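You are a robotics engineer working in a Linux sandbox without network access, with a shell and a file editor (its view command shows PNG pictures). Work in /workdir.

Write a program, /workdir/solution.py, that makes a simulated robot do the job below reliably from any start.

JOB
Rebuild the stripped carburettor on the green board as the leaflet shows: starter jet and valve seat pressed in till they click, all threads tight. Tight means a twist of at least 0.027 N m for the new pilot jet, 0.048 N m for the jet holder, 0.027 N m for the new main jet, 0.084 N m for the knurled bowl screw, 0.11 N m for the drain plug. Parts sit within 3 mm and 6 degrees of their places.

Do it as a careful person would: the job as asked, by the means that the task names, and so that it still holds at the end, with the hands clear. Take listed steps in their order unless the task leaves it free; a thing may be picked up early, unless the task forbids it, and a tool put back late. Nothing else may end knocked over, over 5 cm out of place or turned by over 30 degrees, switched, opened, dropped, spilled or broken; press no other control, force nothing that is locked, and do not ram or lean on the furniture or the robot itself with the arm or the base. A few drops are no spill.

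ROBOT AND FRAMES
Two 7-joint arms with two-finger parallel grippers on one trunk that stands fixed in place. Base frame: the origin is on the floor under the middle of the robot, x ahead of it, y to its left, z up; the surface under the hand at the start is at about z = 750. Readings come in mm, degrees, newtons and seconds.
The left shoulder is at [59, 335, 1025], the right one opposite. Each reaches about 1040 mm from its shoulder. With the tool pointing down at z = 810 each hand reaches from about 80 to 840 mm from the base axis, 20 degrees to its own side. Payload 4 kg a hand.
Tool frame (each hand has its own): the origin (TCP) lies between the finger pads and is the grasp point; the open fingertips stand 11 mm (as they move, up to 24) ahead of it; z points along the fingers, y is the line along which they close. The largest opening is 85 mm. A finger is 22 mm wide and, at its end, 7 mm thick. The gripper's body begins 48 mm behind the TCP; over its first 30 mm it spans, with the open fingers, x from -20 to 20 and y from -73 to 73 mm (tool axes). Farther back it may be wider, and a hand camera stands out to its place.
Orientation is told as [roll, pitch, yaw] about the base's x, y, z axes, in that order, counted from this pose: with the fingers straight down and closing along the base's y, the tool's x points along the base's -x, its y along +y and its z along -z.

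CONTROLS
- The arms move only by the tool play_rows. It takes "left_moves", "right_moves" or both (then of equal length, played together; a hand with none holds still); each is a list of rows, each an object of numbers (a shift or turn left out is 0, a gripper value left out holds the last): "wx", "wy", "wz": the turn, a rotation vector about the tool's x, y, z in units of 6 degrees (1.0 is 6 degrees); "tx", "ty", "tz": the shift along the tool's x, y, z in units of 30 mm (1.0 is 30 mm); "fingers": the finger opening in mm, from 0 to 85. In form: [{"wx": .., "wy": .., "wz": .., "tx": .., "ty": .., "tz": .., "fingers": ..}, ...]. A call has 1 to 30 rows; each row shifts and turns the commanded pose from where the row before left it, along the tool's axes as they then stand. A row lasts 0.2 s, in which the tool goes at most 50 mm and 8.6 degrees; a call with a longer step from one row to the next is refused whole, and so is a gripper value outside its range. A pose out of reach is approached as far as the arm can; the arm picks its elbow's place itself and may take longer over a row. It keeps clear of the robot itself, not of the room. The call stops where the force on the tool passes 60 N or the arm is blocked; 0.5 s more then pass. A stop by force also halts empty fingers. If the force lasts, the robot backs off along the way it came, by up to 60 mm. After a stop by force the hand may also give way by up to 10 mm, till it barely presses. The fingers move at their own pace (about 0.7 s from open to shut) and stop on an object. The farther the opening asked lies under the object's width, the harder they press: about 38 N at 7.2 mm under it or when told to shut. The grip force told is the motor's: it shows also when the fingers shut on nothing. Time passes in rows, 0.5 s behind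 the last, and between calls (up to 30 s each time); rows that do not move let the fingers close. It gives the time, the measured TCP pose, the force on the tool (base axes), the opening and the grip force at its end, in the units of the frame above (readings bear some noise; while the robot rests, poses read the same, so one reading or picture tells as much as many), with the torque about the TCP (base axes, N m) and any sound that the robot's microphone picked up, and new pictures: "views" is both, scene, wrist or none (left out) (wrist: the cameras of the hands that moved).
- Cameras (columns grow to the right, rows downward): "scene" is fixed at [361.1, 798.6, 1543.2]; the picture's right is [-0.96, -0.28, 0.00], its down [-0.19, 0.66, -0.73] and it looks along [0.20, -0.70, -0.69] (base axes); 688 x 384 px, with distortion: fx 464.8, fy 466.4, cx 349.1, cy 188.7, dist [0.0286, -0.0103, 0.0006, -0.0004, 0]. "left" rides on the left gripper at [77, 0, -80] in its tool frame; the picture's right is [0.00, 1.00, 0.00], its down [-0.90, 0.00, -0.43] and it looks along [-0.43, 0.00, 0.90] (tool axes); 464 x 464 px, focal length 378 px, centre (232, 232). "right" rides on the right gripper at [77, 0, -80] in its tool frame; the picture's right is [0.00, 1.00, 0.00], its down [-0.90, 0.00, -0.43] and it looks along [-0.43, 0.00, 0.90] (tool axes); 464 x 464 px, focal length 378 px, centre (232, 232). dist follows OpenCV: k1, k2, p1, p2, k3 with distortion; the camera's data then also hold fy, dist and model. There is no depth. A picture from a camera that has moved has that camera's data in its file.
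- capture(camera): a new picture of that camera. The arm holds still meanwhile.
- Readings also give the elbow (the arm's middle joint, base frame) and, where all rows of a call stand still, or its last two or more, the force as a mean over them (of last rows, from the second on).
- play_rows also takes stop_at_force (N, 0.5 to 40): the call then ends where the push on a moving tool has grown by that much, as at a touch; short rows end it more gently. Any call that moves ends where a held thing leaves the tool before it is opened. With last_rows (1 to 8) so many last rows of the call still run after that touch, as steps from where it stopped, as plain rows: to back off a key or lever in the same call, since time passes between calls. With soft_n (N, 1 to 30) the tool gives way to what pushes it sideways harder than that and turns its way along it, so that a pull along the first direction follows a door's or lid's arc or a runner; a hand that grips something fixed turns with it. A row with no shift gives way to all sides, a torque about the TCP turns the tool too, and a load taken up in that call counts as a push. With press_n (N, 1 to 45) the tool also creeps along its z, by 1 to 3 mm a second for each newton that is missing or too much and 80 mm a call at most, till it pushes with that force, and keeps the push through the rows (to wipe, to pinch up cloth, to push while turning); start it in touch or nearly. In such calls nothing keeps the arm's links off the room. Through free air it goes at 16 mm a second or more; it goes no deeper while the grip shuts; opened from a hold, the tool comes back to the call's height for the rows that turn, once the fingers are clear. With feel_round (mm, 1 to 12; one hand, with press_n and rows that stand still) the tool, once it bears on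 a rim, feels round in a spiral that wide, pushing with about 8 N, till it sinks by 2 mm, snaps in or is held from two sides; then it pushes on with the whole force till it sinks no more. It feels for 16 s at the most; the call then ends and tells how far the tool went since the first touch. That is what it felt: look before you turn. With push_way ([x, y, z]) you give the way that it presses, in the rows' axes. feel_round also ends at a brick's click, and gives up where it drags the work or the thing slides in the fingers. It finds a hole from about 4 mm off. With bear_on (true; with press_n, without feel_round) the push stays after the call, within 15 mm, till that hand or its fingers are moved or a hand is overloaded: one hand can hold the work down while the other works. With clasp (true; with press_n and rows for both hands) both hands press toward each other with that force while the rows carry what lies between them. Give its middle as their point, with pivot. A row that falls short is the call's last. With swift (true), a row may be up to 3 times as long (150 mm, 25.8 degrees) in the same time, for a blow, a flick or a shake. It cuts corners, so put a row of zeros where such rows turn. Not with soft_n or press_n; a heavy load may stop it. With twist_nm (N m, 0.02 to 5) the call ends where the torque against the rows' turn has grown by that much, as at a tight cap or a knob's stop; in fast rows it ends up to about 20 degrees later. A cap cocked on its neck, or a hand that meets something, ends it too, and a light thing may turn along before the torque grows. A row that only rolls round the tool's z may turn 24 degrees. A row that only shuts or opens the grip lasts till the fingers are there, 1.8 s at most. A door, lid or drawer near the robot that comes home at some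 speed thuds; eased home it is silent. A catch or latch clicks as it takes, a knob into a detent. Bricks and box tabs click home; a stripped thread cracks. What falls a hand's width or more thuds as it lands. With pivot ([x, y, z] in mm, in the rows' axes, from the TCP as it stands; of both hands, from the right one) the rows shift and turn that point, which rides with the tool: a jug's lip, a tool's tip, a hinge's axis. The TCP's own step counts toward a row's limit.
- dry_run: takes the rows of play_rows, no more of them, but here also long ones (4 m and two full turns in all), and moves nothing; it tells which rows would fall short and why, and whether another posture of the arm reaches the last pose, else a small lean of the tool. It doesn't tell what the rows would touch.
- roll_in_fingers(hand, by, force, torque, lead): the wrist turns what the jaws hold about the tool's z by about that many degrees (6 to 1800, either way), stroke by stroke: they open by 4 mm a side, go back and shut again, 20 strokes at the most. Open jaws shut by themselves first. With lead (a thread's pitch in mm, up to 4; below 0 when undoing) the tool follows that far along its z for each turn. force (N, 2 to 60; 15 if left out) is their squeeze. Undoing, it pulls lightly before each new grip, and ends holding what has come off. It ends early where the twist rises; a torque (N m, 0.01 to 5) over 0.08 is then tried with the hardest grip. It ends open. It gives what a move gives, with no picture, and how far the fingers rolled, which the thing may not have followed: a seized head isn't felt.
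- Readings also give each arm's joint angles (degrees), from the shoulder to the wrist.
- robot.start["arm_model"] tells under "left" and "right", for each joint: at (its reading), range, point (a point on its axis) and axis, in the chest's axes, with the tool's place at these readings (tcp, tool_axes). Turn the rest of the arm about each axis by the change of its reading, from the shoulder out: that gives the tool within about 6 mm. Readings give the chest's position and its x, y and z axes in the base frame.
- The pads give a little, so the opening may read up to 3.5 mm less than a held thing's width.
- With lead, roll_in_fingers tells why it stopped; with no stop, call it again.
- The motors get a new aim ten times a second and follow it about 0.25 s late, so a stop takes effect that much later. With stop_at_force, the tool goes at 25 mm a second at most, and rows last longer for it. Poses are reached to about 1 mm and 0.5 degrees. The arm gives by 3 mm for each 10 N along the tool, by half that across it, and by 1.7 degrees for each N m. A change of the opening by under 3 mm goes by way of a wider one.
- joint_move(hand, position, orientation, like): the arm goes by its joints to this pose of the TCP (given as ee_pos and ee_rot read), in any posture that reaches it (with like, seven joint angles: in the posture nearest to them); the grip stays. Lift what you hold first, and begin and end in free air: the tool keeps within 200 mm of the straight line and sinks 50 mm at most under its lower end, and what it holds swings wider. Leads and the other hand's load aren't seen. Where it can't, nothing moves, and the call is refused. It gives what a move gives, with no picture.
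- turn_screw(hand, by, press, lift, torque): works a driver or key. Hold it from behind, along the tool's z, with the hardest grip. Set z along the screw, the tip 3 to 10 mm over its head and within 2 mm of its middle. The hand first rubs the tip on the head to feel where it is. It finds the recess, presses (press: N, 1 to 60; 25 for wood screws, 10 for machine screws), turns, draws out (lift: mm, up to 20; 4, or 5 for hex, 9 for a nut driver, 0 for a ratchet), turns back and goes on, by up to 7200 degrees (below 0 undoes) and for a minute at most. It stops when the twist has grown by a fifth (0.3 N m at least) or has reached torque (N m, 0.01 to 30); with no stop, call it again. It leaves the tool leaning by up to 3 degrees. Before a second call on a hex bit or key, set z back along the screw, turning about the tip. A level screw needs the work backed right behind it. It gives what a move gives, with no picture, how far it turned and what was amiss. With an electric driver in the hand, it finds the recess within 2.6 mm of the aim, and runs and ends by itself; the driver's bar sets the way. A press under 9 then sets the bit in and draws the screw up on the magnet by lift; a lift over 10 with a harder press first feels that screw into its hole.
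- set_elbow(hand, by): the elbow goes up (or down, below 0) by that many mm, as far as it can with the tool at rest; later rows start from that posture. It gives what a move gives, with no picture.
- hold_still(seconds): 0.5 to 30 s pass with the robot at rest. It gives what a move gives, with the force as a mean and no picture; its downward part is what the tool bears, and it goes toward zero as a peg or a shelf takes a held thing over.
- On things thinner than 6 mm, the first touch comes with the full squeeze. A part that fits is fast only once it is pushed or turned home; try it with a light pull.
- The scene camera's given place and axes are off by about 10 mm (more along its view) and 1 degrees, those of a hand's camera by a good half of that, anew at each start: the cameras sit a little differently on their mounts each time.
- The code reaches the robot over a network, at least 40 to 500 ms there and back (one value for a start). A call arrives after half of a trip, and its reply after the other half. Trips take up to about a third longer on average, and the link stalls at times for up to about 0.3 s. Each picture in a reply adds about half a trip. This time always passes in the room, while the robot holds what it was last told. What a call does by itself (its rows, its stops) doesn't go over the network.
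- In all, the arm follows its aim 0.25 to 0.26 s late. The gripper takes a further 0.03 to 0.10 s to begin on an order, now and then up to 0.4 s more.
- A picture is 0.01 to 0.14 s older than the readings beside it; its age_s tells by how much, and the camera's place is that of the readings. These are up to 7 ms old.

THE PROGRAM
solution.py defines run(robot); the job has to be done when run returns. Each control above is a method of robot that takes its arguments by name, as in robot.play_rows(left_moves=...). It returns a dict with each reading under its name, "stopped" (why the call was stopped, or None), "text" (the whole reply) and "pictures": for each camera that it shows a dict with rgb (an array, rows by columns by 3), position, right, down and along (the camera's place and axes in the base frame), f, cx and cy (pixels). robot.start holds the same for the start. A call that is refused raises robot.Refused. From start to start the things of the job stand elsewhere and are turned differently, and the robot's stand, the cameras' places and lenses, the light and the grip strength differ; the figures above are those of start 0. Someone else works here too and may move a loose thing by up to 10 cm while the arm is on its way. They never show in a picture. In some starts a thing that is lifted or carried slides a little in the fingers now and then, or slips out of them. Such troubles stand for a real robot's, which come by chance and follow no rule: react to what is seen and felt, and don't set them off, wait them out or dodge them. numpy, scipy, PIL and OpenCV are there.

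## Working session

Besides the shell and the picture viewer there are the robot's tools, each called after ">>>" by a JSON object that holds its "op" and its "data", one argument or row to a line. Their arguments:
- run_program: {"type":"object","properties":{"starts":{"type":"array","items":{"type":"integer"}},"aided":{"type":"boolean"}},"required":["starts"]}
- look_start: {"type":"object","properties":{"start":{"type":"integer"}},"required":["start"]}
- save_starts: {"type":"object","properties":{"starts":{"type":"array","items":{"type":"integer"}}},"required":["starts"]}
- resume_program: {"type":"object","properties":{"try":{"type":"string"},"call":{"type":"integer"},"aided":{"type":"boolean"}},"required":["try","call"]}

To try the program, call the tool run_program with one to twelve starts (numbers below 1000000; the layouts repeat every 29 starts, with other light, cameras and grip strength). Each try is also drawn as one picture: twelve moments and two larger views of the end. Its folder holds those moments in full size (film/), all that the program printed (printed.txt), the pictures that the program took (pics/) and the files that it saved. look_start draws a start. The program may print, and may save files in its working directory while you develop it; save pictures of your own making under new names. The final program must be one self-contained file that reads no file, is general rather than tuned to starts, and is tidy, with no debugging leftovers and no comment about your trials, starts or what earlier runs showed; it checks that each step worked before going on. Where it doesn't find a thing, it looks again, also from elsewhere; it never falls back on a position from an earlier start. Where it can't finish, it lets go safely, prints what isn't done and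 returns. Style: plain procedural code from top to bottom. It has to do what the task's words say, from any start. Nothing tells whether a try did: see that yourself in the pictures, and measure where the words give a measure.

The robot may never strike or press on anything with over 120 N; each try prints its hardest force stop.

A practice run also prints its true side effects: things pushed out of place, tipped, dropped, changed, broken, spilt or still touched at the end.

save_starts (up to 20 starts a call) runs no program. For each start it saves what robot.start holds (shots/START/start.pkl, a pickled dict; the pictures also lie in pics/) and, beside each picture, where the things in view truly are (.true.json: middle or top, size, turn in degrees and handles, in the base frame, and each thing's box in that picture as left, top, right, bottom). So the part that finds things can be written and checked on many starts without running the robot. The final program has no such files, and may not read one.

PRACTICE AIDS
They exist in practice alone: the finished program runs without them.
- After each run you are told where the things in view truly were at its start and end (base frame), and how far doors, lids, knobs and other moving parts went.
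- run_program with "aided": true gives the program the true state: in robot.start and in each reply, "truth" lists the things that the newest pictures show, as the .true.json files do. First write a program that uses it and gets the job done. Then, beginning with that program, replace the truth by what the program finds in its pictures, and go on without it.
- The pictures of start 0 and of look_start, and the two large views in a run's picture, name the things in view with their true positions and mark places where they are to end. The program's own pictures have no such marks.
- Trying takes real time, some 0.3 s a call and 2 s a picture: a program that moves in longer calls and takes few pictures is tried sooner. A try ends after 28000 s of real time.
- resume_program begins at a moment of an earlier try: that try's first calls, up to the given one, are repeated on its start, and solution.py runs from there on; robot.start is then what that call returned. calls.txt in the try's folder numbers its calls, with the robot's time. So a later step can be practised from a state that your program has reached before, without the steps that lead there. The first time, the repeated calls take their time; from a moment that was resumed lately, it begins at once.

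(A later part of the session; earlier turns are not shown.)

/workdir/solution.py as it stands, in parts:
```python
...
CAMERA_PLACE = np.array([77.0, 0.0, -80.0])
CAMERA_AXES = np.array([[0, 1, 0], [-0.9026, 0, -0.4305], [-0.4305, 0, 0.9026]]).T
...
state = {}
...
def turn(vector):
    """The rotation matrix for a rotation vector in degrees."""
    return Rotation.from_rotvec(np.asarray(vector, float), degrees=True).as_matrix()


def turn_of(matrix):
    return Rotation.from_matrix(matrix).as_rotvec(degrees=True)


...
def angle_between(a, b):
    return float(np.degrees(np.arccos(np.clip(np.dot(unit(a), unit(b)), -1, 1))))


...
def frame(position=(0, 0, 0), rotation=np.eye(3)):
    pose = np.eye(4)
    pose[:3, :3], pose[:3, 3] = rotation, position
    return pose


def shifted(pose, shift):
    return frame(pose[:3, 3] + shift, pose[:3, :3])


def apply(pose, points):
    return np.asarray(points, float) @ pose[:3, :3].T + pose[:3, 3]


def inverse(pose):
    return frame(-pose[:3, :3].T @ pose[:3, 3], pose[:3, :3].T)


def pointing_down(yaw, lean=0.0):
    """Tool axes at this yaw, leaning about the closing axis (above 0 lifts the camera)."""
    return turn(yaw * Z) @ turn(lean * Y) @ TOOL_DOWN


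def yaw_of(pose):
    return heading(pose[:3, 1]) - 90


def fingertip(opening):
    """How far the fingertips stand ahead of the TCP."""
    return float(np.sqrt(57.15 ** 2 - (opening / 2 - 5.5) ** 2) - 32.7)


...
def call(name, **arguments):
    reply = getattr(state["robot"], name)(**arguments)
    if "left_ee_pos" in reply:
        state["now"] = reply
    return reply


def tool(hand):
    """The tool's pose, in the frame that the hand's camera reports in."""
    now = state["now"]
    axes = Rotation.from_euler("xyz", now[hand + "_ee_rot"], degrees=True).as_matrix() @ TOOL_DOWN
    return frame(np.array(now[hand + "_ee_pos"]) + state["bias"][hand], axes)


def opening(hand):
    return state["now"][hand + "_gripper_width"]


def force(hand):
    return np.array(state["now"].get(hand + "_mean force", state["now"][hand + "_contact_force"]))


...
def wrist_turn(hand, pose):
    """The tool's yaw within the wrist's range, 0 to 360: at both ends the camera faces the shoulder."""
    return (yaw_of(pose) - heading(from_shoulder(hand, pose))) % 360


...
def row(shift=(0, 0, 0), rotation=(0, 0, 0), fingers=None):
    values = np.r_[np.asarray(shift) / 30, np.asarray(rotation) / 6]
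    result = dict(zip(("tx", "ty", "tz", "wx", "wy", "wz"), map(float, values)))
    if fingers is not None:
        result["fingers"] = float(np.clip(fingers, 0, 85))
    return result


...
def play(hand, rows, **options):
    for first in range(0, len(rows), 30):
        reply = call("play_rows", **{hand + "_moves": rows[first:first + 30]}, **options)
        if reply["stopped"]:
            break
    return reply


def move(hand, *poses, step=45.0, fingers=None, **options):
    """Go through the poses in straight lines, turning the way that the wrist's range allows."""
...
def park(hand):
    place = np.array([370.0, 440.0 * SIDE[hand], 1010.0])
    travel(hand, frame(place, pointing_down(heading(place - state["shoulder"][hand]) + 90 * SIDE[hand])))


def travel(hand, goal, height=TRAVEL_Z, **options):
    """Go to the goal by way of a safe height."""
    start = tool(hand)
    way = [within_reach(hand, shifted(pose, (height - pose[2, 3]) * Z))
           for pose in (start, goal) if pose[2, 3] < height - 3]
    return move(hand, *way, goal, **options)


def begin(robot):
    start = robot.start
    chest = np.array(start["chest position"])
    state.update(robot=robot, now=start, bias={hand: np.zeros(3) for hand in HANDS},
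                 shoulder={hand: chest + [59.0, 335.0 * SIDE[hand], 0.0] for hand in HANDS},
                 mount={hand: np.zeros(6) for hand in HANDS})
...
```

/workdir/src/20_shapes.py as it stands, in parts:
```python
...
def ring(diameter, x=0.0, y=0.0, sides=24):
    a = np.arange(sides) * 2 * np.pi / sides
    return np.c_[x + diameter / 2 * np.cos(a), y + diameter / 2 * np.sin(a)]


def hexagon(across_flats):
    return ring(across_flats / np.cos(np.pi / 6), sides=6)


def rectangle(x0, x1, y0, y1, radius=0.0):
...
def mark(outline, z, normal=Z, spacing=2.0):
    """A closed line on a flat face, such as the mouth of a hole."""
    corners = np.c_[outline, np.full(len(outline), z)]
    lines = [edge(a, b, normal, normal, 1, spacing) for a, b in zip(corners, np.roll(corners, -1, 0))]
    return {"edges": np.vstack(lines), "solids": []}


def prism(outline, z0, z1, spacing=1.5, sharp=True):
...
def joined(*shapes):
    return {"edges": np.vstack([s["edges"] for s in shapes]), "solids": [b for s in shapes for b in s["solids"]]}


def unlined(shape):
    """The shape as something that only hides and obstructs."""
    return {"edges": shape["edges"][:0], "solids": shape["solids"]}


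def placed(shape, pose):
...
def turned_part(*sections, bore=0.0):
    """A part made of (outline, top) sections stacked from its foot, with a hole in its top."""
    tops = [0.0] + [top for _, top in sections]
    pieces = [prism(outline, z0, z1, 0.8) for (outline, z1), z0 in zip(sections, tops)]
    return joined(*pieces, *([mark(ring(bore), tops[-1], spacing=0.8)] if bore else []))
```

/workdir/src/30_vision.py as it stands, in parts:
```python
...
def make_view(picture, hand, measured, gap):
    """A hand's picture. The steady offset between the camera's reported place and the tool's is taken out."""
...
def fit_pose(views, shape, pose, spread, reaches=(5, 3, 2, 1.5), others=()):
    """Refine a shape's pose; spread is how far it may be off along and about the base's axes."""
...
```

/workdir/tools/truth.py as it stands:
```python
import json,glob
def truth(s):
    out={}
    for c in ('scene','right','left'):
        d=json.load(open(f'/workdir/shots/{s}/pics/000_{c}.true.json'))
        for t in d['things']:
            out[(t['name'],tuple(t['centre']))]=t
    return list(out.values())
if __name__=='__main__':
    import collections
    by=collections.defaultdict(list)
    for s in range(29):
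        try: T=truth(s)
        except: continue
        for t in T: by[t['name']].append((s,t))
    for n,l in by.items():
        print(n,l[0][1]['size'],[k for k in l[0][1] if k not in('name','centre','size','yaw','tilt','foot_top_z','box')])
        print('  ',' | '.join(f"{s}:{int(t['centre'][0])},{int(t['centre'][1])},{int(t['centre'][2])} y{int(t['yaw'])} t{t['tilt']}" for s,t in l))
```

```bash
cd /workdir && cat src/20_shapes.py src/30_vision.py
```

```text
# ---------------------------------------------------------------- shapes
# A shape is a set of convex solids, with points along every edge that a picture can show.

def ring(diameter, x=0.0, y=0.0, sides=24):
    a = np.arange(sides) * 2 * np.pi / sides
    return np.c_[x + diameter / 2 * np.cos(a), y + diameter / 2 * np.sin(a)]


def hexagon(across_flats):
    return ring(across_flats / np.cos(np.pi / 6), sides=6)


def rectangle(x0, x1, y0, y1, radius=0.0):
    corners = [(x1 - radius, y1 - radius), (x0 + radius, y1 - radius),
               (x0 + radius, y0 + radius), (x1 - radius, y0 + radius)]
    if not radius:
        return np.array(corners, float)
    return np.array([(x + radius * np.cos(a), y + radius * np.sin(a)) for i, (x, y) in enumerate(corners)
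                     for a in (i + np.linspace(0, 1, 4)) * np.pi / 2])


def edge(a, b, normal_1, normal_2, sharp, spacing):
    """Rows of: point, tangent, the normals of both faces, sharpness, length stood for."""
    length = np.linalg.norm(b - a)
    count = int(np.ceil(length / spacing))
    points = a + (np.arange(count)[:, None] + 0.5) / count * (b - a)
    return np.c_[points, np.tile(np.r_[(b - a) / length, normal_1, normal_2, sharp, length / count], (count, 1))]


def mark(outline, z, normal=Z, spacing=2.0):
    """A closed line on a flat face, such as the mouth of a hole."""
    corners = np.c_[outline, np.full(len(outline), z)]
    lines = [edge(a, b, normal, normal, 1, spacing) for a, b in zip(corners, np.roll(corners, -1, 0))]
    return {"edges": np.vstack(lines), "solids": []}


def prism(outline, z0, z1, spacing=1.5, sharp=True):
    low = np.c_[outline, np.full(len(outline), z0)]
    ahead, rise = np.roll(low, -1, 0), (z1 - z0) * Z
    normals = np.array([unit(np.cross(b - a, Z)) for a, b in zip(low, ahead)])
    lines = []
    for a, b, normal, before in zip(low, ahead, normals, np.roll(normals, 1, 0)):
        lines += [edge(a, b, normal, -Z, sharp, spacing), edge(a + rise, b + rise, normal, Z, sharp, spacing),
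                  edge(a, a + rise, normal, before, sharp and normal @ before < 0.4, spacing)]
    planes = np.vstack([np.c_[normals, (normals * low).sum(1)], [0, 0, 1, z1], [0, 0, -1, -z0]])
    return {"edges": np.vstack(lines), "solids": [{"planes": planes, "corners": np.vstack([low, low + rise])}]}


def box(x0, x1, y0, y1, z0, z1, spacing=3.0):
    return prism(rectangle(x0, x1, min(y0, y1), max(y0, y1)), z0, z1, spacing)


def joined(*shapes):
    return {"edges": np.vstack([s["edges"] for s in shapes]), "solids": [b for s in shapes for b in s["solids"]]}


def unlined(shape):
    """The shape as something that only hides and obstructs."""
    return {"edges": shape["edges"][:0], "solids": shape["solids"]}


def placed(shape, pose):
    rotation, edges = pose[:3, :3], shape["edges"].copy()
    edges[:, :3] = apply(pose, edges[:, :3])
    edges[:, 3:12] = (edges[:, 3:12].reshape(-1, 3) @ rotation.T).reshape(-1, 9)
    solids = []
    for solid in shape["solids"]:
        normals = solid["planes"][:, :3] @ rotation.T
        solids.append({"planes": np.c_[normals, solid["planes"][:, 3] + normals @ pose[:3, 3]],
                       "corners": apply(pose, solid["corners"])})
    return {"edges": edges, "solids": solids}


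def hidden(points, eye, solids, margin=-0.2):
    """Which points have a solid between themselves and the eye."""
    result = np.zeros(len(points), bool)
    for solid in solids:
        normals = solid["planes"][:, :3]
        outside = points @ normals.T - solid["planes"][:, 3] - margin
        rate = (eye - points) @ normals.T + 1e-9
        crossing = -outside / rate
        enter = np.where(rate < 0, crossing, 0).max(1)
        leave = np.where(rate > 0, crossing, 1).min(1)
        result |= np.maximum(enter, 0) < np.minimum(leave, 1)
    return result


def finger_blocks(gap):
    """The fingers and their links in the tool frame, at this opening: x, y and z ranges."""
    tip, half = fingertip(gap), gap / 2
    return [block for s in (-1, 1) for block in (
        (-11, 11, s * half, s * (half + 7), tip - 38, tip - 2.8),
        (-8.5, 8.5, s * half, s * (half + 7), tip - 4, tip),
        (-8, 8, s * half, s * (half + 13), tip - 40, tip - 11),
        (-19.5, 19.5, s * half, s * (half + 16), -50, tip - 38),
        (-14, 14, s * half, s * (half * 0.75 + 42), -50, tip - 44))]


def block_solid(x0, x1, y0, y1, z0, z1):
    low, high = np.array([x0, min(y0, y1), z0], float), np.array([x1, max(y0, y1), z1], float)
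    corners = np.array([[x, y, z] for x in (x0, x1) for y in (y0, y1) for z in (z0, z1)], float)
    return {"planes": np.r_[np.c_[np.eye(3), high], np.c_[-np.eye(3), -low]], "corners": corners}


def blocks(*ranges):
    """Boxes that only hide and obstruct."""
    return {"edges": np.zeros((0, 14)), "solids": [block_solid(*r) for r in ranges]}


Z_TO_X = frame(rotation=turn(90 * Y))
FINGER_STRIP = placed(mark(rectangle(0, 34.35, -2.63, 2.63), 0.0, spacing=1.0), Z_TO_X)


def turned_part(*sections, bore=0.0):
    """A part made of (outline, top) sections stacked from its foot, with a hole in its top."""
    tops = [0.0] + [top for _, top in sections]
    pieces = [prism(outline, z0, z1, 0.8) for (outline, z1), z0 in zip(sections, tops)]
    return joined(*pieces, *([mark(ring(bore), tops[-1], spacing=0.8)] if bore else []))


# ---------------------------------------------------------------- pictures and edge fitting

def look(hand):
    return make_view(call("capture", camera=hand)["pictures"][hand], hand, tool(hand), opening(hand))


def make_view(picture, hand, measured, gap):
    """A hand's picture. The steady offset between the camera's reported place and the tool's is taken out."""
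    axes = Rotation.from_matrix(np.c_[picture["right"], picture["down"], picture["along"]]).as_matrix()
    nominal = frame(CAMERA_PLACE, Rotation.from_matrix(CAMERA_AXES).as_matrix())
    reported = frame(picture["position"], axes)
    state["offsets"][hand].append((reported @ inverse(nominal))[:3, 3] - measured[:3, 3])
    reported = shifted(reported, -np.median(state["offsets"][hand], axis=0))
    hand_pose = reported @ inverse(nominal)
    rgb = picture["rgb"].astype(np.float32) / 255
    return {"hand": hand, "gap": gap, "reported": reported, "tool": hand_pose, "f": picture["f"],
            "centre": np.array([picture["cx"], picture["cy"]]) - 0.5, "rgb": rgb,
            "smooth": cv2.GaussianBlur(np.sqrt(rgb), (0, 0), 0.6),
            "gripper": placed(blocks(*finger_blocks(gap)), hand_pose)["solids"]}


def camera(view, mount=None):
    mount = state["mount"][view["hand"]] if mount is None else mount
    return view["reported"] @ frame(mount[:3], turn(mount[3:]))


def project(view, points, eye=None):
    eye = camera(view) if eye is None else eye
    local = (np.asarray(points, float) - eye[:3, 3]) @ eye[:3, :3]
    return view["centre"] + view["f"] * local[..., :2] / np.maximum(local[..., 2:], 1.0)


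def sight(view, pixels):
    """The eye and the directions in which it sees these pixels."""
    eye, flat = camera(view), (np.asarray(pixels, float) - view["centre"]) / view["f"]
    return eye[:3, 3], np.concatenate([flat, np.ones_like(flat[..., :1])], -1) @ eye[:3, :3].T


def on_level(view, pixels, z):
    eye, rays = sight(view, pixels)
    return eye + rays * (z - eye[2]) / rays[..., 2:]


def in_picture(view, pixels, margin=3):
    return ((pixels > margin) & (pixels < np.array(view["rgb"].shape[1::-1]) - 1 - margin)).all(-1)


def sample(image, pixels):
    pixels = pixels.astype(np.float32)
    return cv2.remap(image, pixels[..., 0], pixels[..., 1], cv2.INTER_CUBIC, borderMode=cv2.BORDER_REPLICATE)


def shown_edges(view, shape, pose, others=()):
    """The shape's edge points that this view should show, in the shape's frame."""
    eye = camera(view)[:3, 3]
    local_eye, edges = apply(inverse(pose), eye), shape["edges"]
    toward = local_eye - edges[:, :3]
    first, second = (toward * edges[:, 6:9]).sum(1) > 0, (toward * edges[:, 9:12]).sum(1) > 0
    edges = edges[(first != second) | (first & second & (edges[:, 12] > 0))]
    edges = edges[~hidden(edges[:, :3], local_eye, shape["solids"])]
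    points = apply(pose, edges[:, :3])
    blocked = hidden(points, eye, others) | hidden(points, eye, view["gripper"] if shape["solids"] else (), 0.3)
    return edges[~blocked & in_picture(view, project(view, points))]


def find_edges(view, edges, pose, reach):
    """Search across each projected edge for a step in colour: its place, normal and strength."""
    pixels = project(view, apply(pose, edges[:, :3]))
    along = project(view, apply(pose, edges[:, :3] + 0.1 * edges[:, 3:6])) - pixels
    normals = along[:, ::-1] * [1, -1] / (np.linalg.norm(along, axis=1, keepdims=True) + 1e-9)
    offsets = np.arange(-reach - 1, reach + 1.01, 0.25)
    profile = sample(view["smooth"], pixels[:, None] + offsets[:, None] * normals[:, None])
    slope, offsets = np.linalg.norm(profile[:, 4:] - profile[:, :-4], axis=2), offsets[3:-3]
    before, here, after = slope[:, :-2], slope[:, 1:-1], slope[:, 2:]
    merit = ((here >= before) & (here > after)) * np.sqrt(here) * np.exp(-0.5 * (offsets / reach) ** 2)
    best = np.arange(len(edges)), merit.argmax(1)
    bend = np.minimum(before[best] - 2 * here[best] + after[best], -1e-6)
    offset = offsets[best[1]] + np.clip(0.125 * (before[best] - after[best]) / bend, -0.25, 0.25)
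    strength = np.clip(here[best] / 0.06 - 0.15, 0, 1) * (merit[best] > 0)
    return pixels + offset[:, None] * normals, normals, strength


def fit_edges(sights, guess, spread, reaches, others=()):
    """Adjust parameters till the shapes' edges lie on those in the pictures.

    sights(parameters) lists (view, camera pose, shape, shape's pose); spread says how far each parameter
    may be off. Returns the parameters and the share of the edges' length that was matched.
    """
    guess, spread = np.array(guess, float), np.array(spread, float)
    values = guess.copy()
    for reach in reaches:
        found = []
        for view, eye, shape, pose in sights(values):
            view = dict(view, reported=view["reported"] @ inverse(camera(view)) @ eye)
            edges = shown_edges(view, shape, pose, others)
            found.append((edges, *find_edges(view, edges, pose, reach)) if len(edges) else None)
        if not any(found):
            return values, 0.0

        def misses(parameters):
            return np.concatenate([((project(view, apply(pose, f[0][:, :3]), eye) - f[1]) * f[2]).sum(1)
                                   for (view, eye, _, pose), f in zip(sights(parameters), found) if f])

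        length = np.concatenate([f[0][:, 13] for f in found if f])
        strength = np.concatenate([f[3] for f in found if f])
        miss = misses(values)
        slopes = np.array([(misses(values + change) - miss) / 0.01 for change in 0.01 * np.eye(len(values))]).T
        change = np.zeros(len(values))
        for _ in range(4):
            weights = np.sqrt(length) * strength / (1 + ((miss + slopes @ change) / (reach / 3)) ** 2)
            change = np.linalg.solve(slopes.T * weights @ slopes + np.diag(spread ** -2),
                                     (guess - values) * spread ** -2 - slopes.T @ (weights * miss))
        values, miss = values + change, miss + slopes @ change
    return values, float((length * strength * np.exp(-(miss / 0.9) ** 2)).sum() / length.sum())


def nudged(pose, change):
    return frame(pose[:3, 3] + change[:3], turn(change[3:6]) @ pose[:3, :3])


def fit_pose(views, shape, pose, spread, reaches=(5, 3, 2, 1.5), others=()):
    """Refine a shape's pose; spread is how far it may be off along and about the base's axes."""
    def sights(change):
        moved = nudged(pose, change)
        return [(view, eye, shape, moved) for view, eye in zip(views, eyes)]

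    eyes = [camera(view) for view in views]
    change, match = fit_edges(sights, np.zeros(6), spread, reaches, others)
    return nudged(pose, change), match


def finger_sights(view, mount, gap):
    """The pale strips on the fingers' flanks, whose place on the hand is known."""
    return [(view, camera(view, mount), FINGER_STRIP,
             view["tool"] @ frame((11.0, s * (gap / 2 + 4.27), fingertip(gap) - 2.8))) for s in (-1, 1)]


def mount_from_fingers(views):
    """How the camera sits on its mount, from the strips on the fingers: a wide search, then a fit."""
    across, deep = np.arange(-13, 13.1, 1.0), np.arange(-14, 14.1, 2.0)
    shifts = np.stack(np.meshgrid(across, across, deep), -1).reshape(-1, 3)
    edges = FINGER_STRIP["edges"][::3]
    outward = 1.2 * np.cross(edges[:, 3:6], edges[:, 6:9])
    score = np.zeros(len(shifts))
    for view in views:
        grey = view["smooth"].mean(2)
        for _, eye, _, pose in finger_sights(view, np.zeros(6), view["gap"]):
            inner, outer = (sample(grey, project(view, apply(pose, edges[:, :3] + s * outward)
                                                 - (shifts @ eye[:3, :3].T)[:, None], eye)) for s in (-1, 1))
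            score += np.clip(inner - outer, -0.08, 0.08).sum(1)

    def sights(values):
        return [s for view, slack in zip(views, values[6:]) for s in finger_sights(view, values[:6], view["gap"] + slack)]

    guess = np.r_[shifts[score.argmax()], np.zeros(3 + len(views))]
    values, match = fit_edges(sights, guess, [3] * 3 + [0.6] * 3 + [0.25] * len(views), (7, 5, 3, 2, 1.5, 1.5))
    return values[:6], match
```

```bash
cd /workdir && cat src/dev_survey.py tools/dev.py; cat /tmp/t1.py
```

```text
import pickle, time
def board_rough(robot):
    pts=[]
    for name,p in robot.start['pictures'].items():
        if name=='scene': continue
        rgb=p['rgb'].astype(float)+4
        m=(rgb[...,1]>1.25*rgb[...,0])&(rgb[...,1]>1.05*rgb[...,2])
        m=ndimage.binary_opening(m,iterations=3)
        v,u=np.nonzero(m)
        d=p['along']+np.outer((u-231.5)/p['f'],p['right'])+np.outer((v-231.5)/p['f'],p['down'])
        q=p['position']+d*((762-p['position'][2])/d[:,2:])
        pts.append(q[(q[:,0]<900)&(abs(q[:,1])<600)])
    q=np.vstack(pts); lo,hi=np.percentile(q,[.2,99.8],axis=0)
    print('board',lo,hi)
    return (lo+hi)/2
def run(robot):
    begin(robot)
    b=board_rough(robot)
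    pics=[]
    def sh(h):
        p=robot.capture(camera=h)['pictures'][h]; p['tool']=tool(h); p['hand']=h; p['w']=opening(h); pics.append(p)
    t0=time.time()
    park('right')
    for hand,ys in(('left',(400,285,170,55)),('right',(-405,-290,-175,-60))):
        for far in (0,1):
            for y in (ys[::-1] if far else ys):
                pt=np.array([b[0]+(0 if far else -30),b[1]+y,762])
                az=heading(pt-state['shoulder'][hand])
                yaw=180 if far else SIDE[hand]*max(0,SIDE[hand]*az+22)
                R=pointing_down(yaw)
                goal=within_reach(hand,frame(pt-R@(CAMERA_PLACE+285*CAMERA_AXES[:,2]),R))
                r=move(hand,goal); 
                e=np.linalg.norm(tool(hand)[:3,3]-goal[:3,3])
                if e>3 or r['stopped']: print('off',hand,y,far,e,r['stopped'],r[hand+'_joint angles'],stretch(hand,goal))
                sh(hand)
        if hand=='left': park(hand)
    print('real',time.time()-t0)
    pickle.dump(pics,open('pics.pkl','wb'))
import time,sys,glob,pickle,json,os
sys.path.insert(0,'/workdir/tools')
for _f in sorted(glob.glob('/workdir/src/[0-9]*.py')): exec(compile(open(_f).read(),_f,'exec'))
from vw import tile
from truth import truth
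np.set_printoptions(suppress=True,precision=2,linewidth=200)
class FakeRobot:
    def __init__(s,n): s.start=pickle.load(open(f'/workdir/shots/{n%29}/start.pkl','rb'))
def fake(n=0): begin(FakeRobot(n))
def load(path):
    P=pickle.load(open(path,'rb'))
    for h in HANDS: state['offsets'][h]=[]
    for rep in range(2):
        V=[dict(make_view(p,p['hand'],p['tool'] if 'tool' in p else frame(*p['tcp']),p['w']),name=p.get('name')) for p in P]
    return V
def draw(view,items,centre=None,half=40,s=5,others=(),text=None):
    if centre is None:
        centre=apply(items[0][1],np.vstack([b['corners'] for b in items[0][0]['solids']]).mean(0))
    c=project(view,centre) if len(centre)==3 else np.array(centre,float)
    M=np.array([[s,0,(half-c[0])*s],[0,s,(half-c[1])*s]],float)
    im=cv2.warpAffine((view['rgb'][...,::-1]*255).astype(np.uint8),M,(int(2*half*s),)*2,flags=cv2.INTER_CUBIC)
    for shape,pose in items:
        e=shown_edges(view,shape,pose,others)
        for q in project(view,apply(pose,e[:,:3])):
            cv2.circle(im,tuple(int(v*16) for v in (M@np.r_[q,1])),14,(255,0,255),-1,cv2.LINE_AA,4)
    if text: cv2.putText(im,text,(2,14),0,.45,(0,255,255))
    return im
exec(open('/workdir/tools/dev.py').read())
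fake(0)
state['mount']['left']=np.array([2.3,2.8,-0.1,0.27,-0.43,-0.06]); state['mount']['right']=np.array([5.2,1.1,-2.4,0.27,0.11,-0.2])
def opt(name,f,d,vs,pose,spread=[2,2,1,.01,.01,10],steps=(1,.5,.25),first=(8,5,3,2,1.5)):
    d=np.array(d,float)
    pose,m=fit_pose(vs,f(d),pose,spread,first)
    for step in steps:
      for rep in range(2):
        for k in range(len(d)):
            for s in(-step,step):
                d2=d.copy(); d2[k]+=s
                p2,m2=fit_pose(vs,f(d2),pose,spread,(1.5,))
                if m2>m+3e-4: d,pose,m=d2,p2,m2
    print(name,d,pose[:3,3],yaw_of(pose),angle_between(pose[:3,2],Z),round(m,2))
    return d,pose
D=103.2
def boss(x,y,dia,top,bore,z0=D): return joined(prism(ring(dia,x,y),z0,top),mark(ring(bore,x,y),top,spacing=1.5))
def tube(dia,x0,x1,z): return placed(prism(ring(dia),x0,x1,3.0),shifted(Z_TO_X,z*Z))
def body(d):
    return joined(boss(5,0,15,D+16,7.4),boss(-15,0,14,D+10,8.8),boss(22,0,9,D+8,5),boss(d[0],d[1],9,D+8,5),
      boss(46.3,0,10.2,D+1.7,5,95),boss(-46.3,0,10.2,D+1.7,5,95),box(-8,26,14.2,17.9,D,D+5),box(-8,26,-14.2,-17.9,D,D+5),
      mark(rectangle(-34.6,34.6,-23.6,23.6,4),D+5,spacing=3),prism(rectangle(-42.1,42.1,-31,31,9),D-6,D,3.0),
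      *[box(d[2],d[3],s*d[4],s*d[5],D,d[6]) for s in(-1,1)],
      tube(d[7],52,d[8],d[9]),tube(46,-54.5,-42,d[9]),box(-60,60,-55,55,0,d[10],6),unlined(tube(35,-42,52,d[9])),unlined(prism(ring(46),10,70)))
V=load('runs/005_start0/pics.pkl')[:12]
B=frame((508,-23,762),turn(150*Z))@frame((-4.5,0,0))
d,B=opt('body',body,[-22,-18.5,-37,-27,8,11,129,35,68,82,12],V[::1],B,steps=(1,.5))
ims=[draw(V[i],[(body(d),B)],apply(B,[0,0,100]),half=175,s=1.8) for i in(10,11,5)]
V=load('runs/006_start0/pics.pkl')
def bowl(d): return joined(prism(rectangle(-d[0],d[0],-d[1],d[1],d[2]),0,d[3],3),boss(0,0,d[4],d[5],d[6],d[3]),mark(ring(d[8]),d[5]),*[boss(s*46.3,0,10,d[7],5.5,0) for s in(-1,1)])
d,B=opt('bowl',bowl,[40.5,29,8,41,22,47,10,41,17.5],V[33:37],frame((484,-199,762),turn(60*Z)))
ims2=[draw(V[i],[(bowl(d),B)],half=150,s=1.5) for i in(33,35)]
def gas(d): return joined(mark(rectangle(-d[0],d[0],-d[1],d[1],d[2]),2),mark(rectangle(-d[3],d[3],-d[4],d[4],d[5]),2))
d,B=opt('gasket',gas,[40.5,29.5,8,37,26,5],V[17:21],frame((655,-180,771),turn(90*Z)))
ims2+=[draw(V[17],[(gas(d),B)],B[:3,3],half=150,s=1.5)]
def col(d): return joined(prism(ring(d[0],sides=36),-7,7),mark(ring(d[1],sides=36),7),mark(ring(d[1],sides=36),-7,-Z))
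d,B=opt('collar',col,[50,37],V[30:33],frame((520,-284,787),turn(-169*Z)@turn(90*X)),[2,2,1,3,3,5])
ims2+=[draw(V[30],[(col(d),B)],half=150,s=1.5)]
def flo(d): return joined(*[placed(prism(rectangle(d[0],d[1],-12,12,3),s*d[2]-d[3],s*d[2]+d[3],2.5,False),frame(rotation=turn(90*X))) for s in(-1,1)],
    box(d[4],d[5],-d[6],d[6],d[7]-.8,d[7],1.5),box(-30,d[4],-d[8],d[8],d[7]-.8,d[7],1.5),placed(prism(ring(2.5,sides=8),-d[9],d[9],1.5,False),frame((d[10],0,d[11]),turn(90*X))))
c=max((fit_pose(V[:4],flo([-9,31,16.5,6,-16,-8,15,8,6,12,-29.5,9]),frame((610,263,769),turn(177*Z)@turn(a*X)),[3,3,3,5,5,5],(12,8,5,3,2)) for a in(-22,22)),key=lambda r:r[1])
d,B=opt('float',flo,[-9,31,16.5,6,-16,-8,15,8,6,12,-29.5,9],V[:4],c[0],[.1,2,2,3,3,3],steps=(2,1,.5,.25))
ims3=[draw(V[i],[(flo(d),B)],half=110,s=2.05) for i in range(4)]
cv2.imwrite('v/a.png',tile([tile(ims,3),np.vstack([tile(ims2,4),tile(ims3,4)[:450,:1800]])[:900]],1)[900-630-270:] if 0 else np.vstack([tile(ims,3)[:,:1800],tile(ims2,4)[:,:1800],tile(ims3,4)[:,:1800]]))
```

```bash
cd /workdir && cat tools/truth.py tools/vw.py; ls -lt v | head -30; cat shots/0/pics/*scene*.true.json | head -80; ls shots/0 shots/0/pics
```

```text
import json,glob
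def truth(s):
    out={}
    for c in ('scene','right','left'):
        d=json.load(open(f'/workdir/shots/{s}/pics/000_{c}.true.json'))
        for t in d['things']:
            out[(t['name'],tuple(t['centre']))]=t
    return list(out.values())
if __name__=='__main__':
    import collections
    by=collections.defaultdict(list)
    for s in range(29):
        try: T=truth(s)
        except: continue
        for t in T: by[t['name']].append((s,t))
    for n,l in by.items():
        print(n,l[0][1]['size'],[k for k in l[0][1] if k not in('name','centre','size','yaw','tilt','foot_top_z','box')])
        print('  ',' | '.join(f"{s}:{int(t['centre'][0])},{int(t['centre'][1])},{int(t['centre'][2])} y{int(t['yaw'])} t{t['tilt']}" for s,t in l))
import numpy as np, cv2, pickle
from scipy.spatial.transform import Rotation as Rot
np.set_printoptions(suppress=True,precision=2,linewidth=200)
def cam(p,x):
    R=np.stack([p['right'],p['down'],p['along']],1); u,s,v=np.linalg.svd(R); R=u@v
    return dict(R=R@Rot.from_rotvec(np.radians(x[3:6])).as_matrix(),t=np.array(p['position'])+R@x[:3],rgb=p['rgb'],f=p['f'])
def proj(c,P):
    Q=(np.asarray(P,float)-c['t'])@c['R']; return 231.5+c['f']*Q[...,:2]/Q[...,2:]
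def rayof(c,uv):
    uv=np.asarray(uv,float); return np.concatenate([(uv-231.5)/c['f'],np.ones(uv.shape[:-1]+(1,))],-1)@c['R'].T
def onz(c,uv,z):
    d=rayof(c,uv); return c['t']+d*((z-c['t'][2])/d[...,2:])
def tri(cs,uvs):
    A=np.zeros((3,3));b=np.zeros(3)
    for c,uv in zip(cs,uvs):
        d=rayof(c,uv); d/=np.linalg.norm(d); M=np.eye(3)-np.outer(d,d); A+=M; b+=M@c['t']
    return np.linalg.solve(A,b)
def plane(c,o,ex,ey,xr,yr,s,grid=10):
    xs=np.arange(xr[0],xr[1],1/s); ys=np.arange(yr[1],yr[0],-1/s)
    P=np.array(o)+xs[None,:,None]*np.array(ex)+ys[:,None,None]*np.array(ey)
    uv=proj(c,P).astype(np.float32)
    im=cv2.remap(c['rgb'][...,::-1].copy(),uv[...,0],uv[...,1],cv2.INTER_CUBIC)
    if grid:
        ov=im.copy()
        for x in range(int(np.ceil(xr[0]/grid))*grid,int(xr[1]),grid):
            u=int(round((x-xr[0])*s)); cv2.line(ov,(u,0),(u,im.shape[0]),(0,255,255),1); cv2.putText(im,str(x),(u+2,12),0,.4,(0,0,255))
        for y in range(int(np.ceil(yr[0]/grid))*grid,int(yr[1]),grid):
            v=int(round((yr[1]-y)*s)); cv2.line(ov,(0,v),(im.shape[1],v),(0,255,255),1); cv2.putText(im,str(y),(2,v-2),0,.4,(0,0,255))
        im=cv2.addWeighted(im,.75,ov,.25,0)
    return im
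def tile(ims,n):
    h=max(i.shape[0] for i in ims); w=max(i.shape[1] for i in ims)
    ims=[cv2.copyMakeBorder(i,0,h-i.shape[0],0,w-i.shape[1],0) for i in ims]
    while len(ims)%n: ims.append(np.zeros_like(ims[0]))
    return np.vstack([np.hstack(ims[i:i+n]) for i in range(0,len(ims),n)])
def Rz(a): return Rot.from_euler('z',a,degrees=True).as_matrix()
from scipy.optimize import least_squares
from scipy.ndimage import map_coordinates
def prep(c):
    if 'img' not in c: c['img']=cv2.GaussianBlur(np.sqrt(c['rgb'].astype(np.float32)/255),(0,0),0.6)
    return c['img']
def samp(img,uv):
    sh=uv.shape[:-1]; u=uv.reshape(-1,uv.shape[-2],2).astype(np.float32)
    return cv2.remap(img,u[...,0],u[...,1],cv2.INTER_CUBIC,borderMode=cv2.BORDER_REPLICATE).reshape(sh+(-1,))
def edges(c,P,T,reach):
    uv=proj(c,P); t=proj(c,P+0.05*T)-uv; t/=np.linalg.norm(t,axis=1,keepdims=True)+1e-12; n=np.c_[t[:,1],-t[:,0]]
    s=np.arange(-reach-1,reach+1.01,0.25)
    prof=samp(prep(c),uv[:,None]+s[None,:,None]*n[:,None])
    g=np.linalg.norm(prof[:,4:]-prof[:,:-4],axis=2); s=s[2:-2]
    pk=(g[:,1:-1]>=g[:,:-2])&(g[:,1:-1]>g[:,2:])
    sc=np.where(pk,g[:,1:-1]*np.exp(-.5*(s[1:-1]/reach)**2),0); k=sc.argmax(1)+1; i=np.arange(len(k))
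    a,b,d=g[i,k-1],g[i,k],g[i,k+1]; off=s[k]+0.25*0.5*(a-d)/np.minimum(a-2*b+d,-1e-9)
    ok=(sc.max(1)>0.02)&(uv>3).all(1)&(uv<460).all(1)
    return uv+np.where(ok,off,0)[:,None]*n,n,np.where(ok,np.minimum(b/0.1,1),0)
def circ(x,y,z,r,n=36):
    a=np.arange(n)*2*np.pi/n
    return np.c_[x+r*np.cos(a),y+r*np.sin(a),np.full(n,z)],np.c_[-np.sin(a),np.cos(a),0*a]
def seg(a,b,n=10):
    a=np.array(a,float);b=np.array(b,float); s=(np.arange(n)[:,None]+.5)/n
    return a+s*(b-a),np.tile((b-a)/np.linalg.norm(b-a),(n,1))
def cat(l): return np.vstack([a for a,b in l]),np.vstack([b for a,b in l])
def fit(C,model,x,reaches=(4,3,2,1.5,1.5)):
    x=np.array(x,float)
    for reach in reaches:
        E=[edges(c,*model(x,c),reach) for c in C]
        def res(y): return np.concatenate([((proj(c,model(y,c)[0])-q)*n).sum(1)*w for c,(q,n,w) in zip(C,E)])
        r=least_squares(res,x,loss='cauchy',f_scale=reach/4); x=r.x
    w=np.concatenate([e[2] for e in E])
    return x,np.median(abs(r.fun[w>.5]))
total 8888
-rw-r--r-- 1 agent agent 3159300 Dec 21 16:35 a.png
-rw-r--r-- 1 agent agent 3017262 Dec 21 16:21 b.png
-rw-r--r-- 1 agent agent 2919981 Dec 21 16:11 c.png
{"time_s": 0.0, "things": [{"name": "stripped carburettor body", "centre": [508.0, -23.0, 830.0], "size": [128.0, 110.0, 136.0], "yaw": 150.0, "tilt": 0, "foot_top_z": [762.0, 898.0], "box": [350, 139, 416, 214]}, {"name": "twin float", "centre": [610.0, 263.0, 769.0], "size": [62.0, 45.0, 24.0], "yaw": 177.0, "tilt": 22, "foot_top_z": [750.0, 788.0], "box": [288, 260, 322, 287]}, {"name": "jet baffle", "centre": [626.0, -50.0, 768.0], "size": [17.0, 17.0, 13.0], "yaw": -175.0, "tilt": 0, "foot_top_z": [762.0, 775.0], "box": [337, 170, 344, 178]}, {"name": "bowl gasket", "centre": [655.0, -180.0, 772.0], "size": [81.0, 59.0, 2.0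], "yaw": -90.0, "tilt": 0, "foot_top_z": [771.0, 773.0], "box": [330, 131, 357, 151]}, {"name": "washed float bowl", "centre": [484.0, -199.0, 786.0], "size": [102.0, 58.0, 47.0], "yaw": 60.0, "tilt": 0, "foot_top_z": [762.0, 809.0], "box": [390, 130, 423, 161]}, {"name": "copper washer", "centre": [605.0, -262.0, 772.0], "size": [17.0, 17.0, 2.0], "yaw": -90.0, "tilt": 0, "foot_top_z": [771.0, 773.0]}, {"name": "intake collar", "centre": [521.0, -285.0, 787.0], "size": [50.0, 50.0, 14.0], "yaw": 180.0, "tilt": 90, "foot_top_z": [761.0, 813.0], "box": [391, 114, 409, 132]}, {"name": "new pilot jet", "centre": [648.0, 173.0, 769.0], "size": [7.0, 7.0, 15.0], "yaw": 62.0, "tilt": 0, "foot_top_z": [762.0, 777.0]}, {"name": "starter jet", "centre": [488.0, 129.0, 772.0], "size": [6.0, 6.0, 21.0], "yaw": 110.0, "tilt": 0, "foot_top_z": [762.0, 783.0], "box": [376, 232, 379, 239]}, {"name": "float valve seat", "centre": [635.0, 47.0, 769.0], "size": [11.0, 11.0, 14.0], "yaw": 62.0, "tilt": 0, "foot_top_z": [762.0, 776.0], "box": [323, 195, 328, 202]}, {"name": "jet holder", "centre": [643.0, -18.0, 771.0], "size": [12.0, 10.0, 19.0], "yaw": -62.0, "tilt": 0, "foot_top_z": [762.0, 781.0], "box": [328, 176, 332, 183]}, {"name": "new main jet", "centre": [677.0, 255.0, 768.0], "size": [9.0, 8.0, 12.0], "yaw": 114.0, "tilt": 0, "foot_top_z": [762.0, 774.0], "box": [273, 258, 277, 265]}, {"name": "drain plug", "centre": [583.0, -335.0, 771.0], "size": [17.0, 17.0, 18.0], "yaw": -56.0, "tilt": 0, "foot_top_z": [762.0, 780.0], "box": [379, 110, 385, 118]}, {"name": "knurled bowl screw", "centre": [675.0, -262.0, 793.0], "size": [13.0, 13.0, 59.0], "yaw": -90.0, "tilt": 0, "foot_top_z": [764.0, 823.0], "box": [343, 107, 347, 113]}, {"name": "knurled bowl screw", "centre": [675.0, -307.0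, 793.0], "size": [13.0, 13.0, 59.0], "yaw": -90.0, "tilt": 0, "foot_top_z": [764.0, 823.0], "box": [347, 98, 352, 105]}, {"name": "green job board", "centre": [590.0, -40.0, 780.0], "size": [600.0, 250.0, 60.0], "yaw": -90.0, "tilt": 0, "foot_top_z": [750.0, 810.0], "box": [259, 101, 412, 293]}]}shots/0:
pics
start.pkl

shots/0/pics:
000_left.json
000_left.png
000_left.true.json
000_right.json
000_right.png
000_right.true.json
000_scene.json
000_scene.png
000_scene.true.json
```

View /workdir/v/a.png

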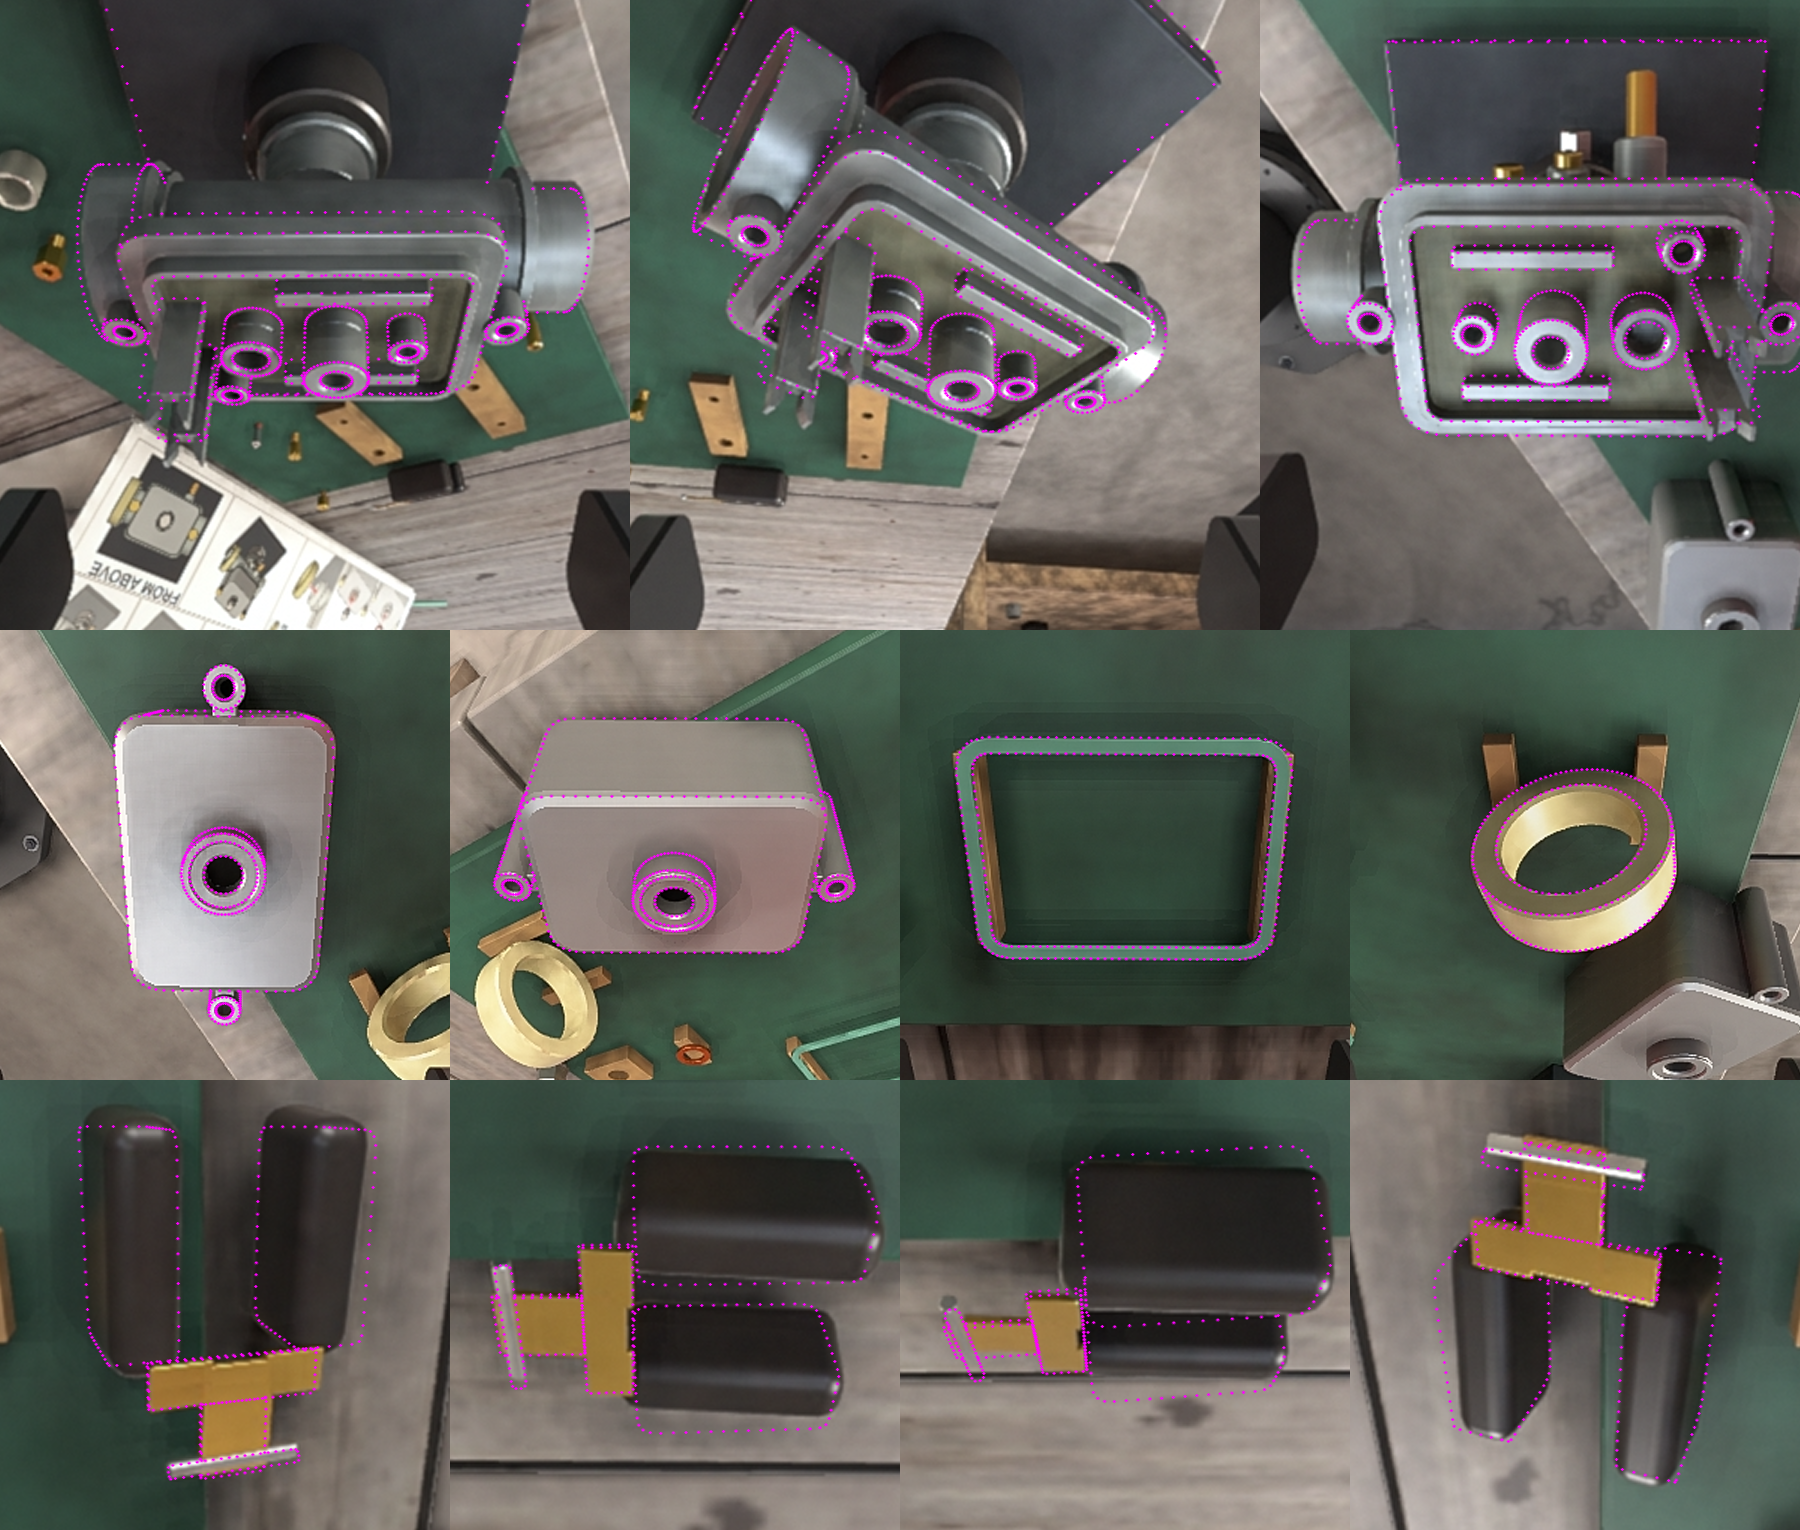

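```bash
cd /workdir && cat > src/25_models.py <<'EOF'


# ---------------------------------------------------------------- the carburettor and its parts
# The body's frame lies under its stand, x toward the intake. A part's frame lies at its foot.

DECK = 103.2
BARREL_Z = 79.0


def boss(x, y, diameter, bottom, top, bore):
    return joined(prism(ring(diameter, x, y), bottom, top), mark(ring(bore, x, y), top, spacing=1.5))


def tube(diameter, x0, x1):
    return placed(prism(ring(diameter), x0, x1, 3.0), shifted(Z_TO_X, BARREL_Z * Z))


BODY = joined(
    boss(5, 0, 15, DECK, DECK + 16, 7.4), boss(-15, 0, 14, DECK, DECK + 10, 8.8),
    boss(22, 0, 9, DECK, DECK + 8, 5), boss(-22, -19, 9, DECK, DECK + 8, 5),
    *[boss(s * 46.3, 0, 10.2, 95, DECK + 1.7, 5) for s in (-1, 1)],
    *[box(-8, 26, s * 14.2, s * 17.9, DECK, DECK + 5) for s in (-1, 1)],
    *[box(-34.5, -25.5, s * 7.5, s * 10.5, DECK, 129) for s in (-1, 1)],
    mark(rectangle(-34.6, 34.6, -23.6, 23.6, 4), DECK + 5, spacing=3),
    prism(rectangle(-42.1, 42.1, -31, 31, 9), DECK - 6, DECK, 3.0),
    tube(33, 52, 67), tube(46, -54.5, -42), box(-60, 60, -55, 55, 0, 11.5, 6),
    unlined(tube(35, -42, 52)), unlined(prism(ring(46), 10, 70)))

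SHAPES = {
    "starter jet": turned_part((ring(4), 6.5), (ring(6), 21), bore=2.3),
    "pilot jet": turned_part((ring(4.4), 6), (ring(7.2), 15.4)),
    "valve seat": turned_part((ring(8.6), 6), (ring(11), 14), bore=5.5),
    "jet holder": turned_part((ring(5.8), 7), (hexagon(10), 19), bore=4.5),
    "main jet": turned_part((ring(3.9), 4.5), (hexagon(8), 12), bore=2),
    "float needle": turned_part((ring(3.5), 3), (ring(4.9), 14), (ring(2.4), 16)),
    "jet baffle": turned_part((ring(17.4), 13), bore=12.5),
    "drain plug": turned_part((ring(9), 6.5), (ring(16.5), 8), (hexagon(13.7), 18)),
    "bowl screw": turned_part((ring(4), 48), (ring(12.7), 59)),
    "copper washer": turned_part((ring(17), 2), bore=10.8),
}
EOF
cat > src/dev_util.py <<'EOF'

import pickle, time
np.set_printoptions(suppress=True, precision=2, linewidth=200)
PICS=[]
def snap(hand,name=''):
    p=call('capture',camera=hand)['pictures'][hand]
    v=make_view(p,hand,tool(hand),opening(hand))
    PICS.append(dict(p,tool=tool(hand),hand=hand,w=opening(hand),name=name))
    pickle.dump(PICS,open('pics.pkl','wb'))
    return v
def say(tag,hand,r=None,ref=np.eye(4),text=False):
    T=inverse(ref)@tool(hand); n=state['now']
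    tip=apply(T,fingertip(opening(hand))*Z)
    print(tag,'tip',tip,'tilt %.1f yaw %.1f'%(angle_between(T[:3,2],-Z),yaw_of(T)),'w',opening(hand),'g',n[hand+'_grip_force'],'F',force(hand),'M',n[hand+'_torque'],'t',n['t'],'| stop:',r and r['stopped'])
    if r:
        known=('_ee_','contact_force','_torque','gripper_width','grip_force','joint angles','_elbow','chest','mean force')
        extra={k:v for k,v in r.items() if k not in('t','text','pictures','stopped','truth') and not any(s in k for s in known)}
        if extra: print('    ',extra)
        if text: print('    TEXT',r['text'])
def setup0(robot):
    begin(robot)
    state['mount']['left']=np.array([2.3,2.8,-0.1,0.27,-0.43,-0.06]); state['mount']['right']=np.array([5.2,1.1,-2.4,0.27,0.11,-0.2])
    state['body']=frame((510.7,-25.6,762.1),turn(150*Z))
def settle(hand,goal,tol=0.5,tries=4,verbose=False):
    for k in range(tries):
        e=goal[:3,3]-tool(hand)[:3,3]; a=np.linalg.norm(turn_of(goal[:3,:3].T@tool(hand)[:3,:3]))
        if verbose: print('   settle',e,round(a,2))
        if np.linalg.norm(e)<tol and a<0.5: break
        move(hand,goal)
def grip(hand,w,n=4):
    return play(hand,[row(fingers=w)]*n)
def tip_at(point,R,gap,x=0):
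    return frame(np.array(point)-R@[x,0,fingertip(gap)],R)
def aim(point,yaw,dist=150,lean=0):
    R=pointing_down(yaw,lean)
    return frame(np.array(point)-R@(CAMERA_PLACE+dist*CAMERA_AXES[:,2]),R)
def locate(hand,name,xy,yaws,z=762,spin=0,h=10):
    vs=[]
    for k,y in enumerate(yaws):
        g=tip_at([*xy,z+h+35],pointing_down(y),30)
        (travel if k==0 else move)(hand,g,fingers=30); vs.append(snap(hand,name))
    p,m=fit_pose(vs,SHAPES[name],frame([*xy,z],turn(spin*Z)),[2,2,.3,.01,.01,20])
    print(name,p[:3,3],yaw_of(p),m)
    return p
def in_hand(hand,name,rel):
    v=snap(hand,name+' held')
    p,m=fit_pose([v],SHAPES[name],v['tool']@rel,[1,1,.3,2,2,10],(4,3,2,1.5))
    r=inverse(v['tool'])@p
    print('held',r[:3,3],r[:3,2],'was',rel[:3,3],round(m,2))
    return r
EOF
cat > src/dev_x.py <<'EOF'

def run(robot):
    setup0(robot); B=state['body']; h='left'
    park('right')
    p=locate(h,'starter jet',(488,129),(70,160))
    R=pointing_down(160)
    g=tip_at(apply(p,[0,0,12]),R,6,x=-6)
    move(h,shifted(g,12*Z),fingers=18); settle(h,shifted(g,12*Z),verbose=True)
    move(h,g); settle(h,g,verbose=True); say('down',h)
    r=grip(h,0); say('shut',h,r,text=True)
    rel=inverse(tool(h))@p
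    move(h,shifted(g,40*Z)); say('up',h)
    rel=in_hand(h,'starter jet',rel)
    R=pointing_down(150+90)
    if (R@X)@(B[:3,1])>0: R=pointing_down(150-90)
    print('yaw',yaw_of(frame(rotation=R)))
    mouth=apply(B,[-22,-19,DECK+8])
    g=frame(mouth+3*Z-R@rel[:3,3],R)
    print(wrist_turn(h,g))
    travel(h,shifted(g,30*Z)); settle(h,shifted(g,30*Z)); move(h,g); settle(h,g,verbose=True); say('over',h,ref=B)
    v=snap(h,'over')
    print('foot',apply(inverse(B)@tool(h),rel[:3,3]))
    r=play(h,[row((0,0,1.0))]*8,stop_at_force=3); say('touch',h,r,B,True)
    print('foot',apply(inverse(B)@tool(h),rel[:3,3]))
    snap(h,'touch')
    r=play(h,[row()]*5,press_n=15,feel_round=3); say('feel',h,r,B,True)
    print('foot',apply(inverse(B)@tool(h),rel[:3,3]))
    snap(h,'felt')
    r=grip(h,12); say('open',h,r,B)
    move(h,shifted(tool(h),30*Z)); snap(h,'after')
EOF
cat > mk <<'EOF'
#!/bin/sh
cd /workdir && cat src/[0-9]*.py src/dev_util.py src/${1:-dev_x}.py > solution.py && python3 -c "import solution"
EOF
chmod +x mk; ./mk
```

```text
(no output)
```

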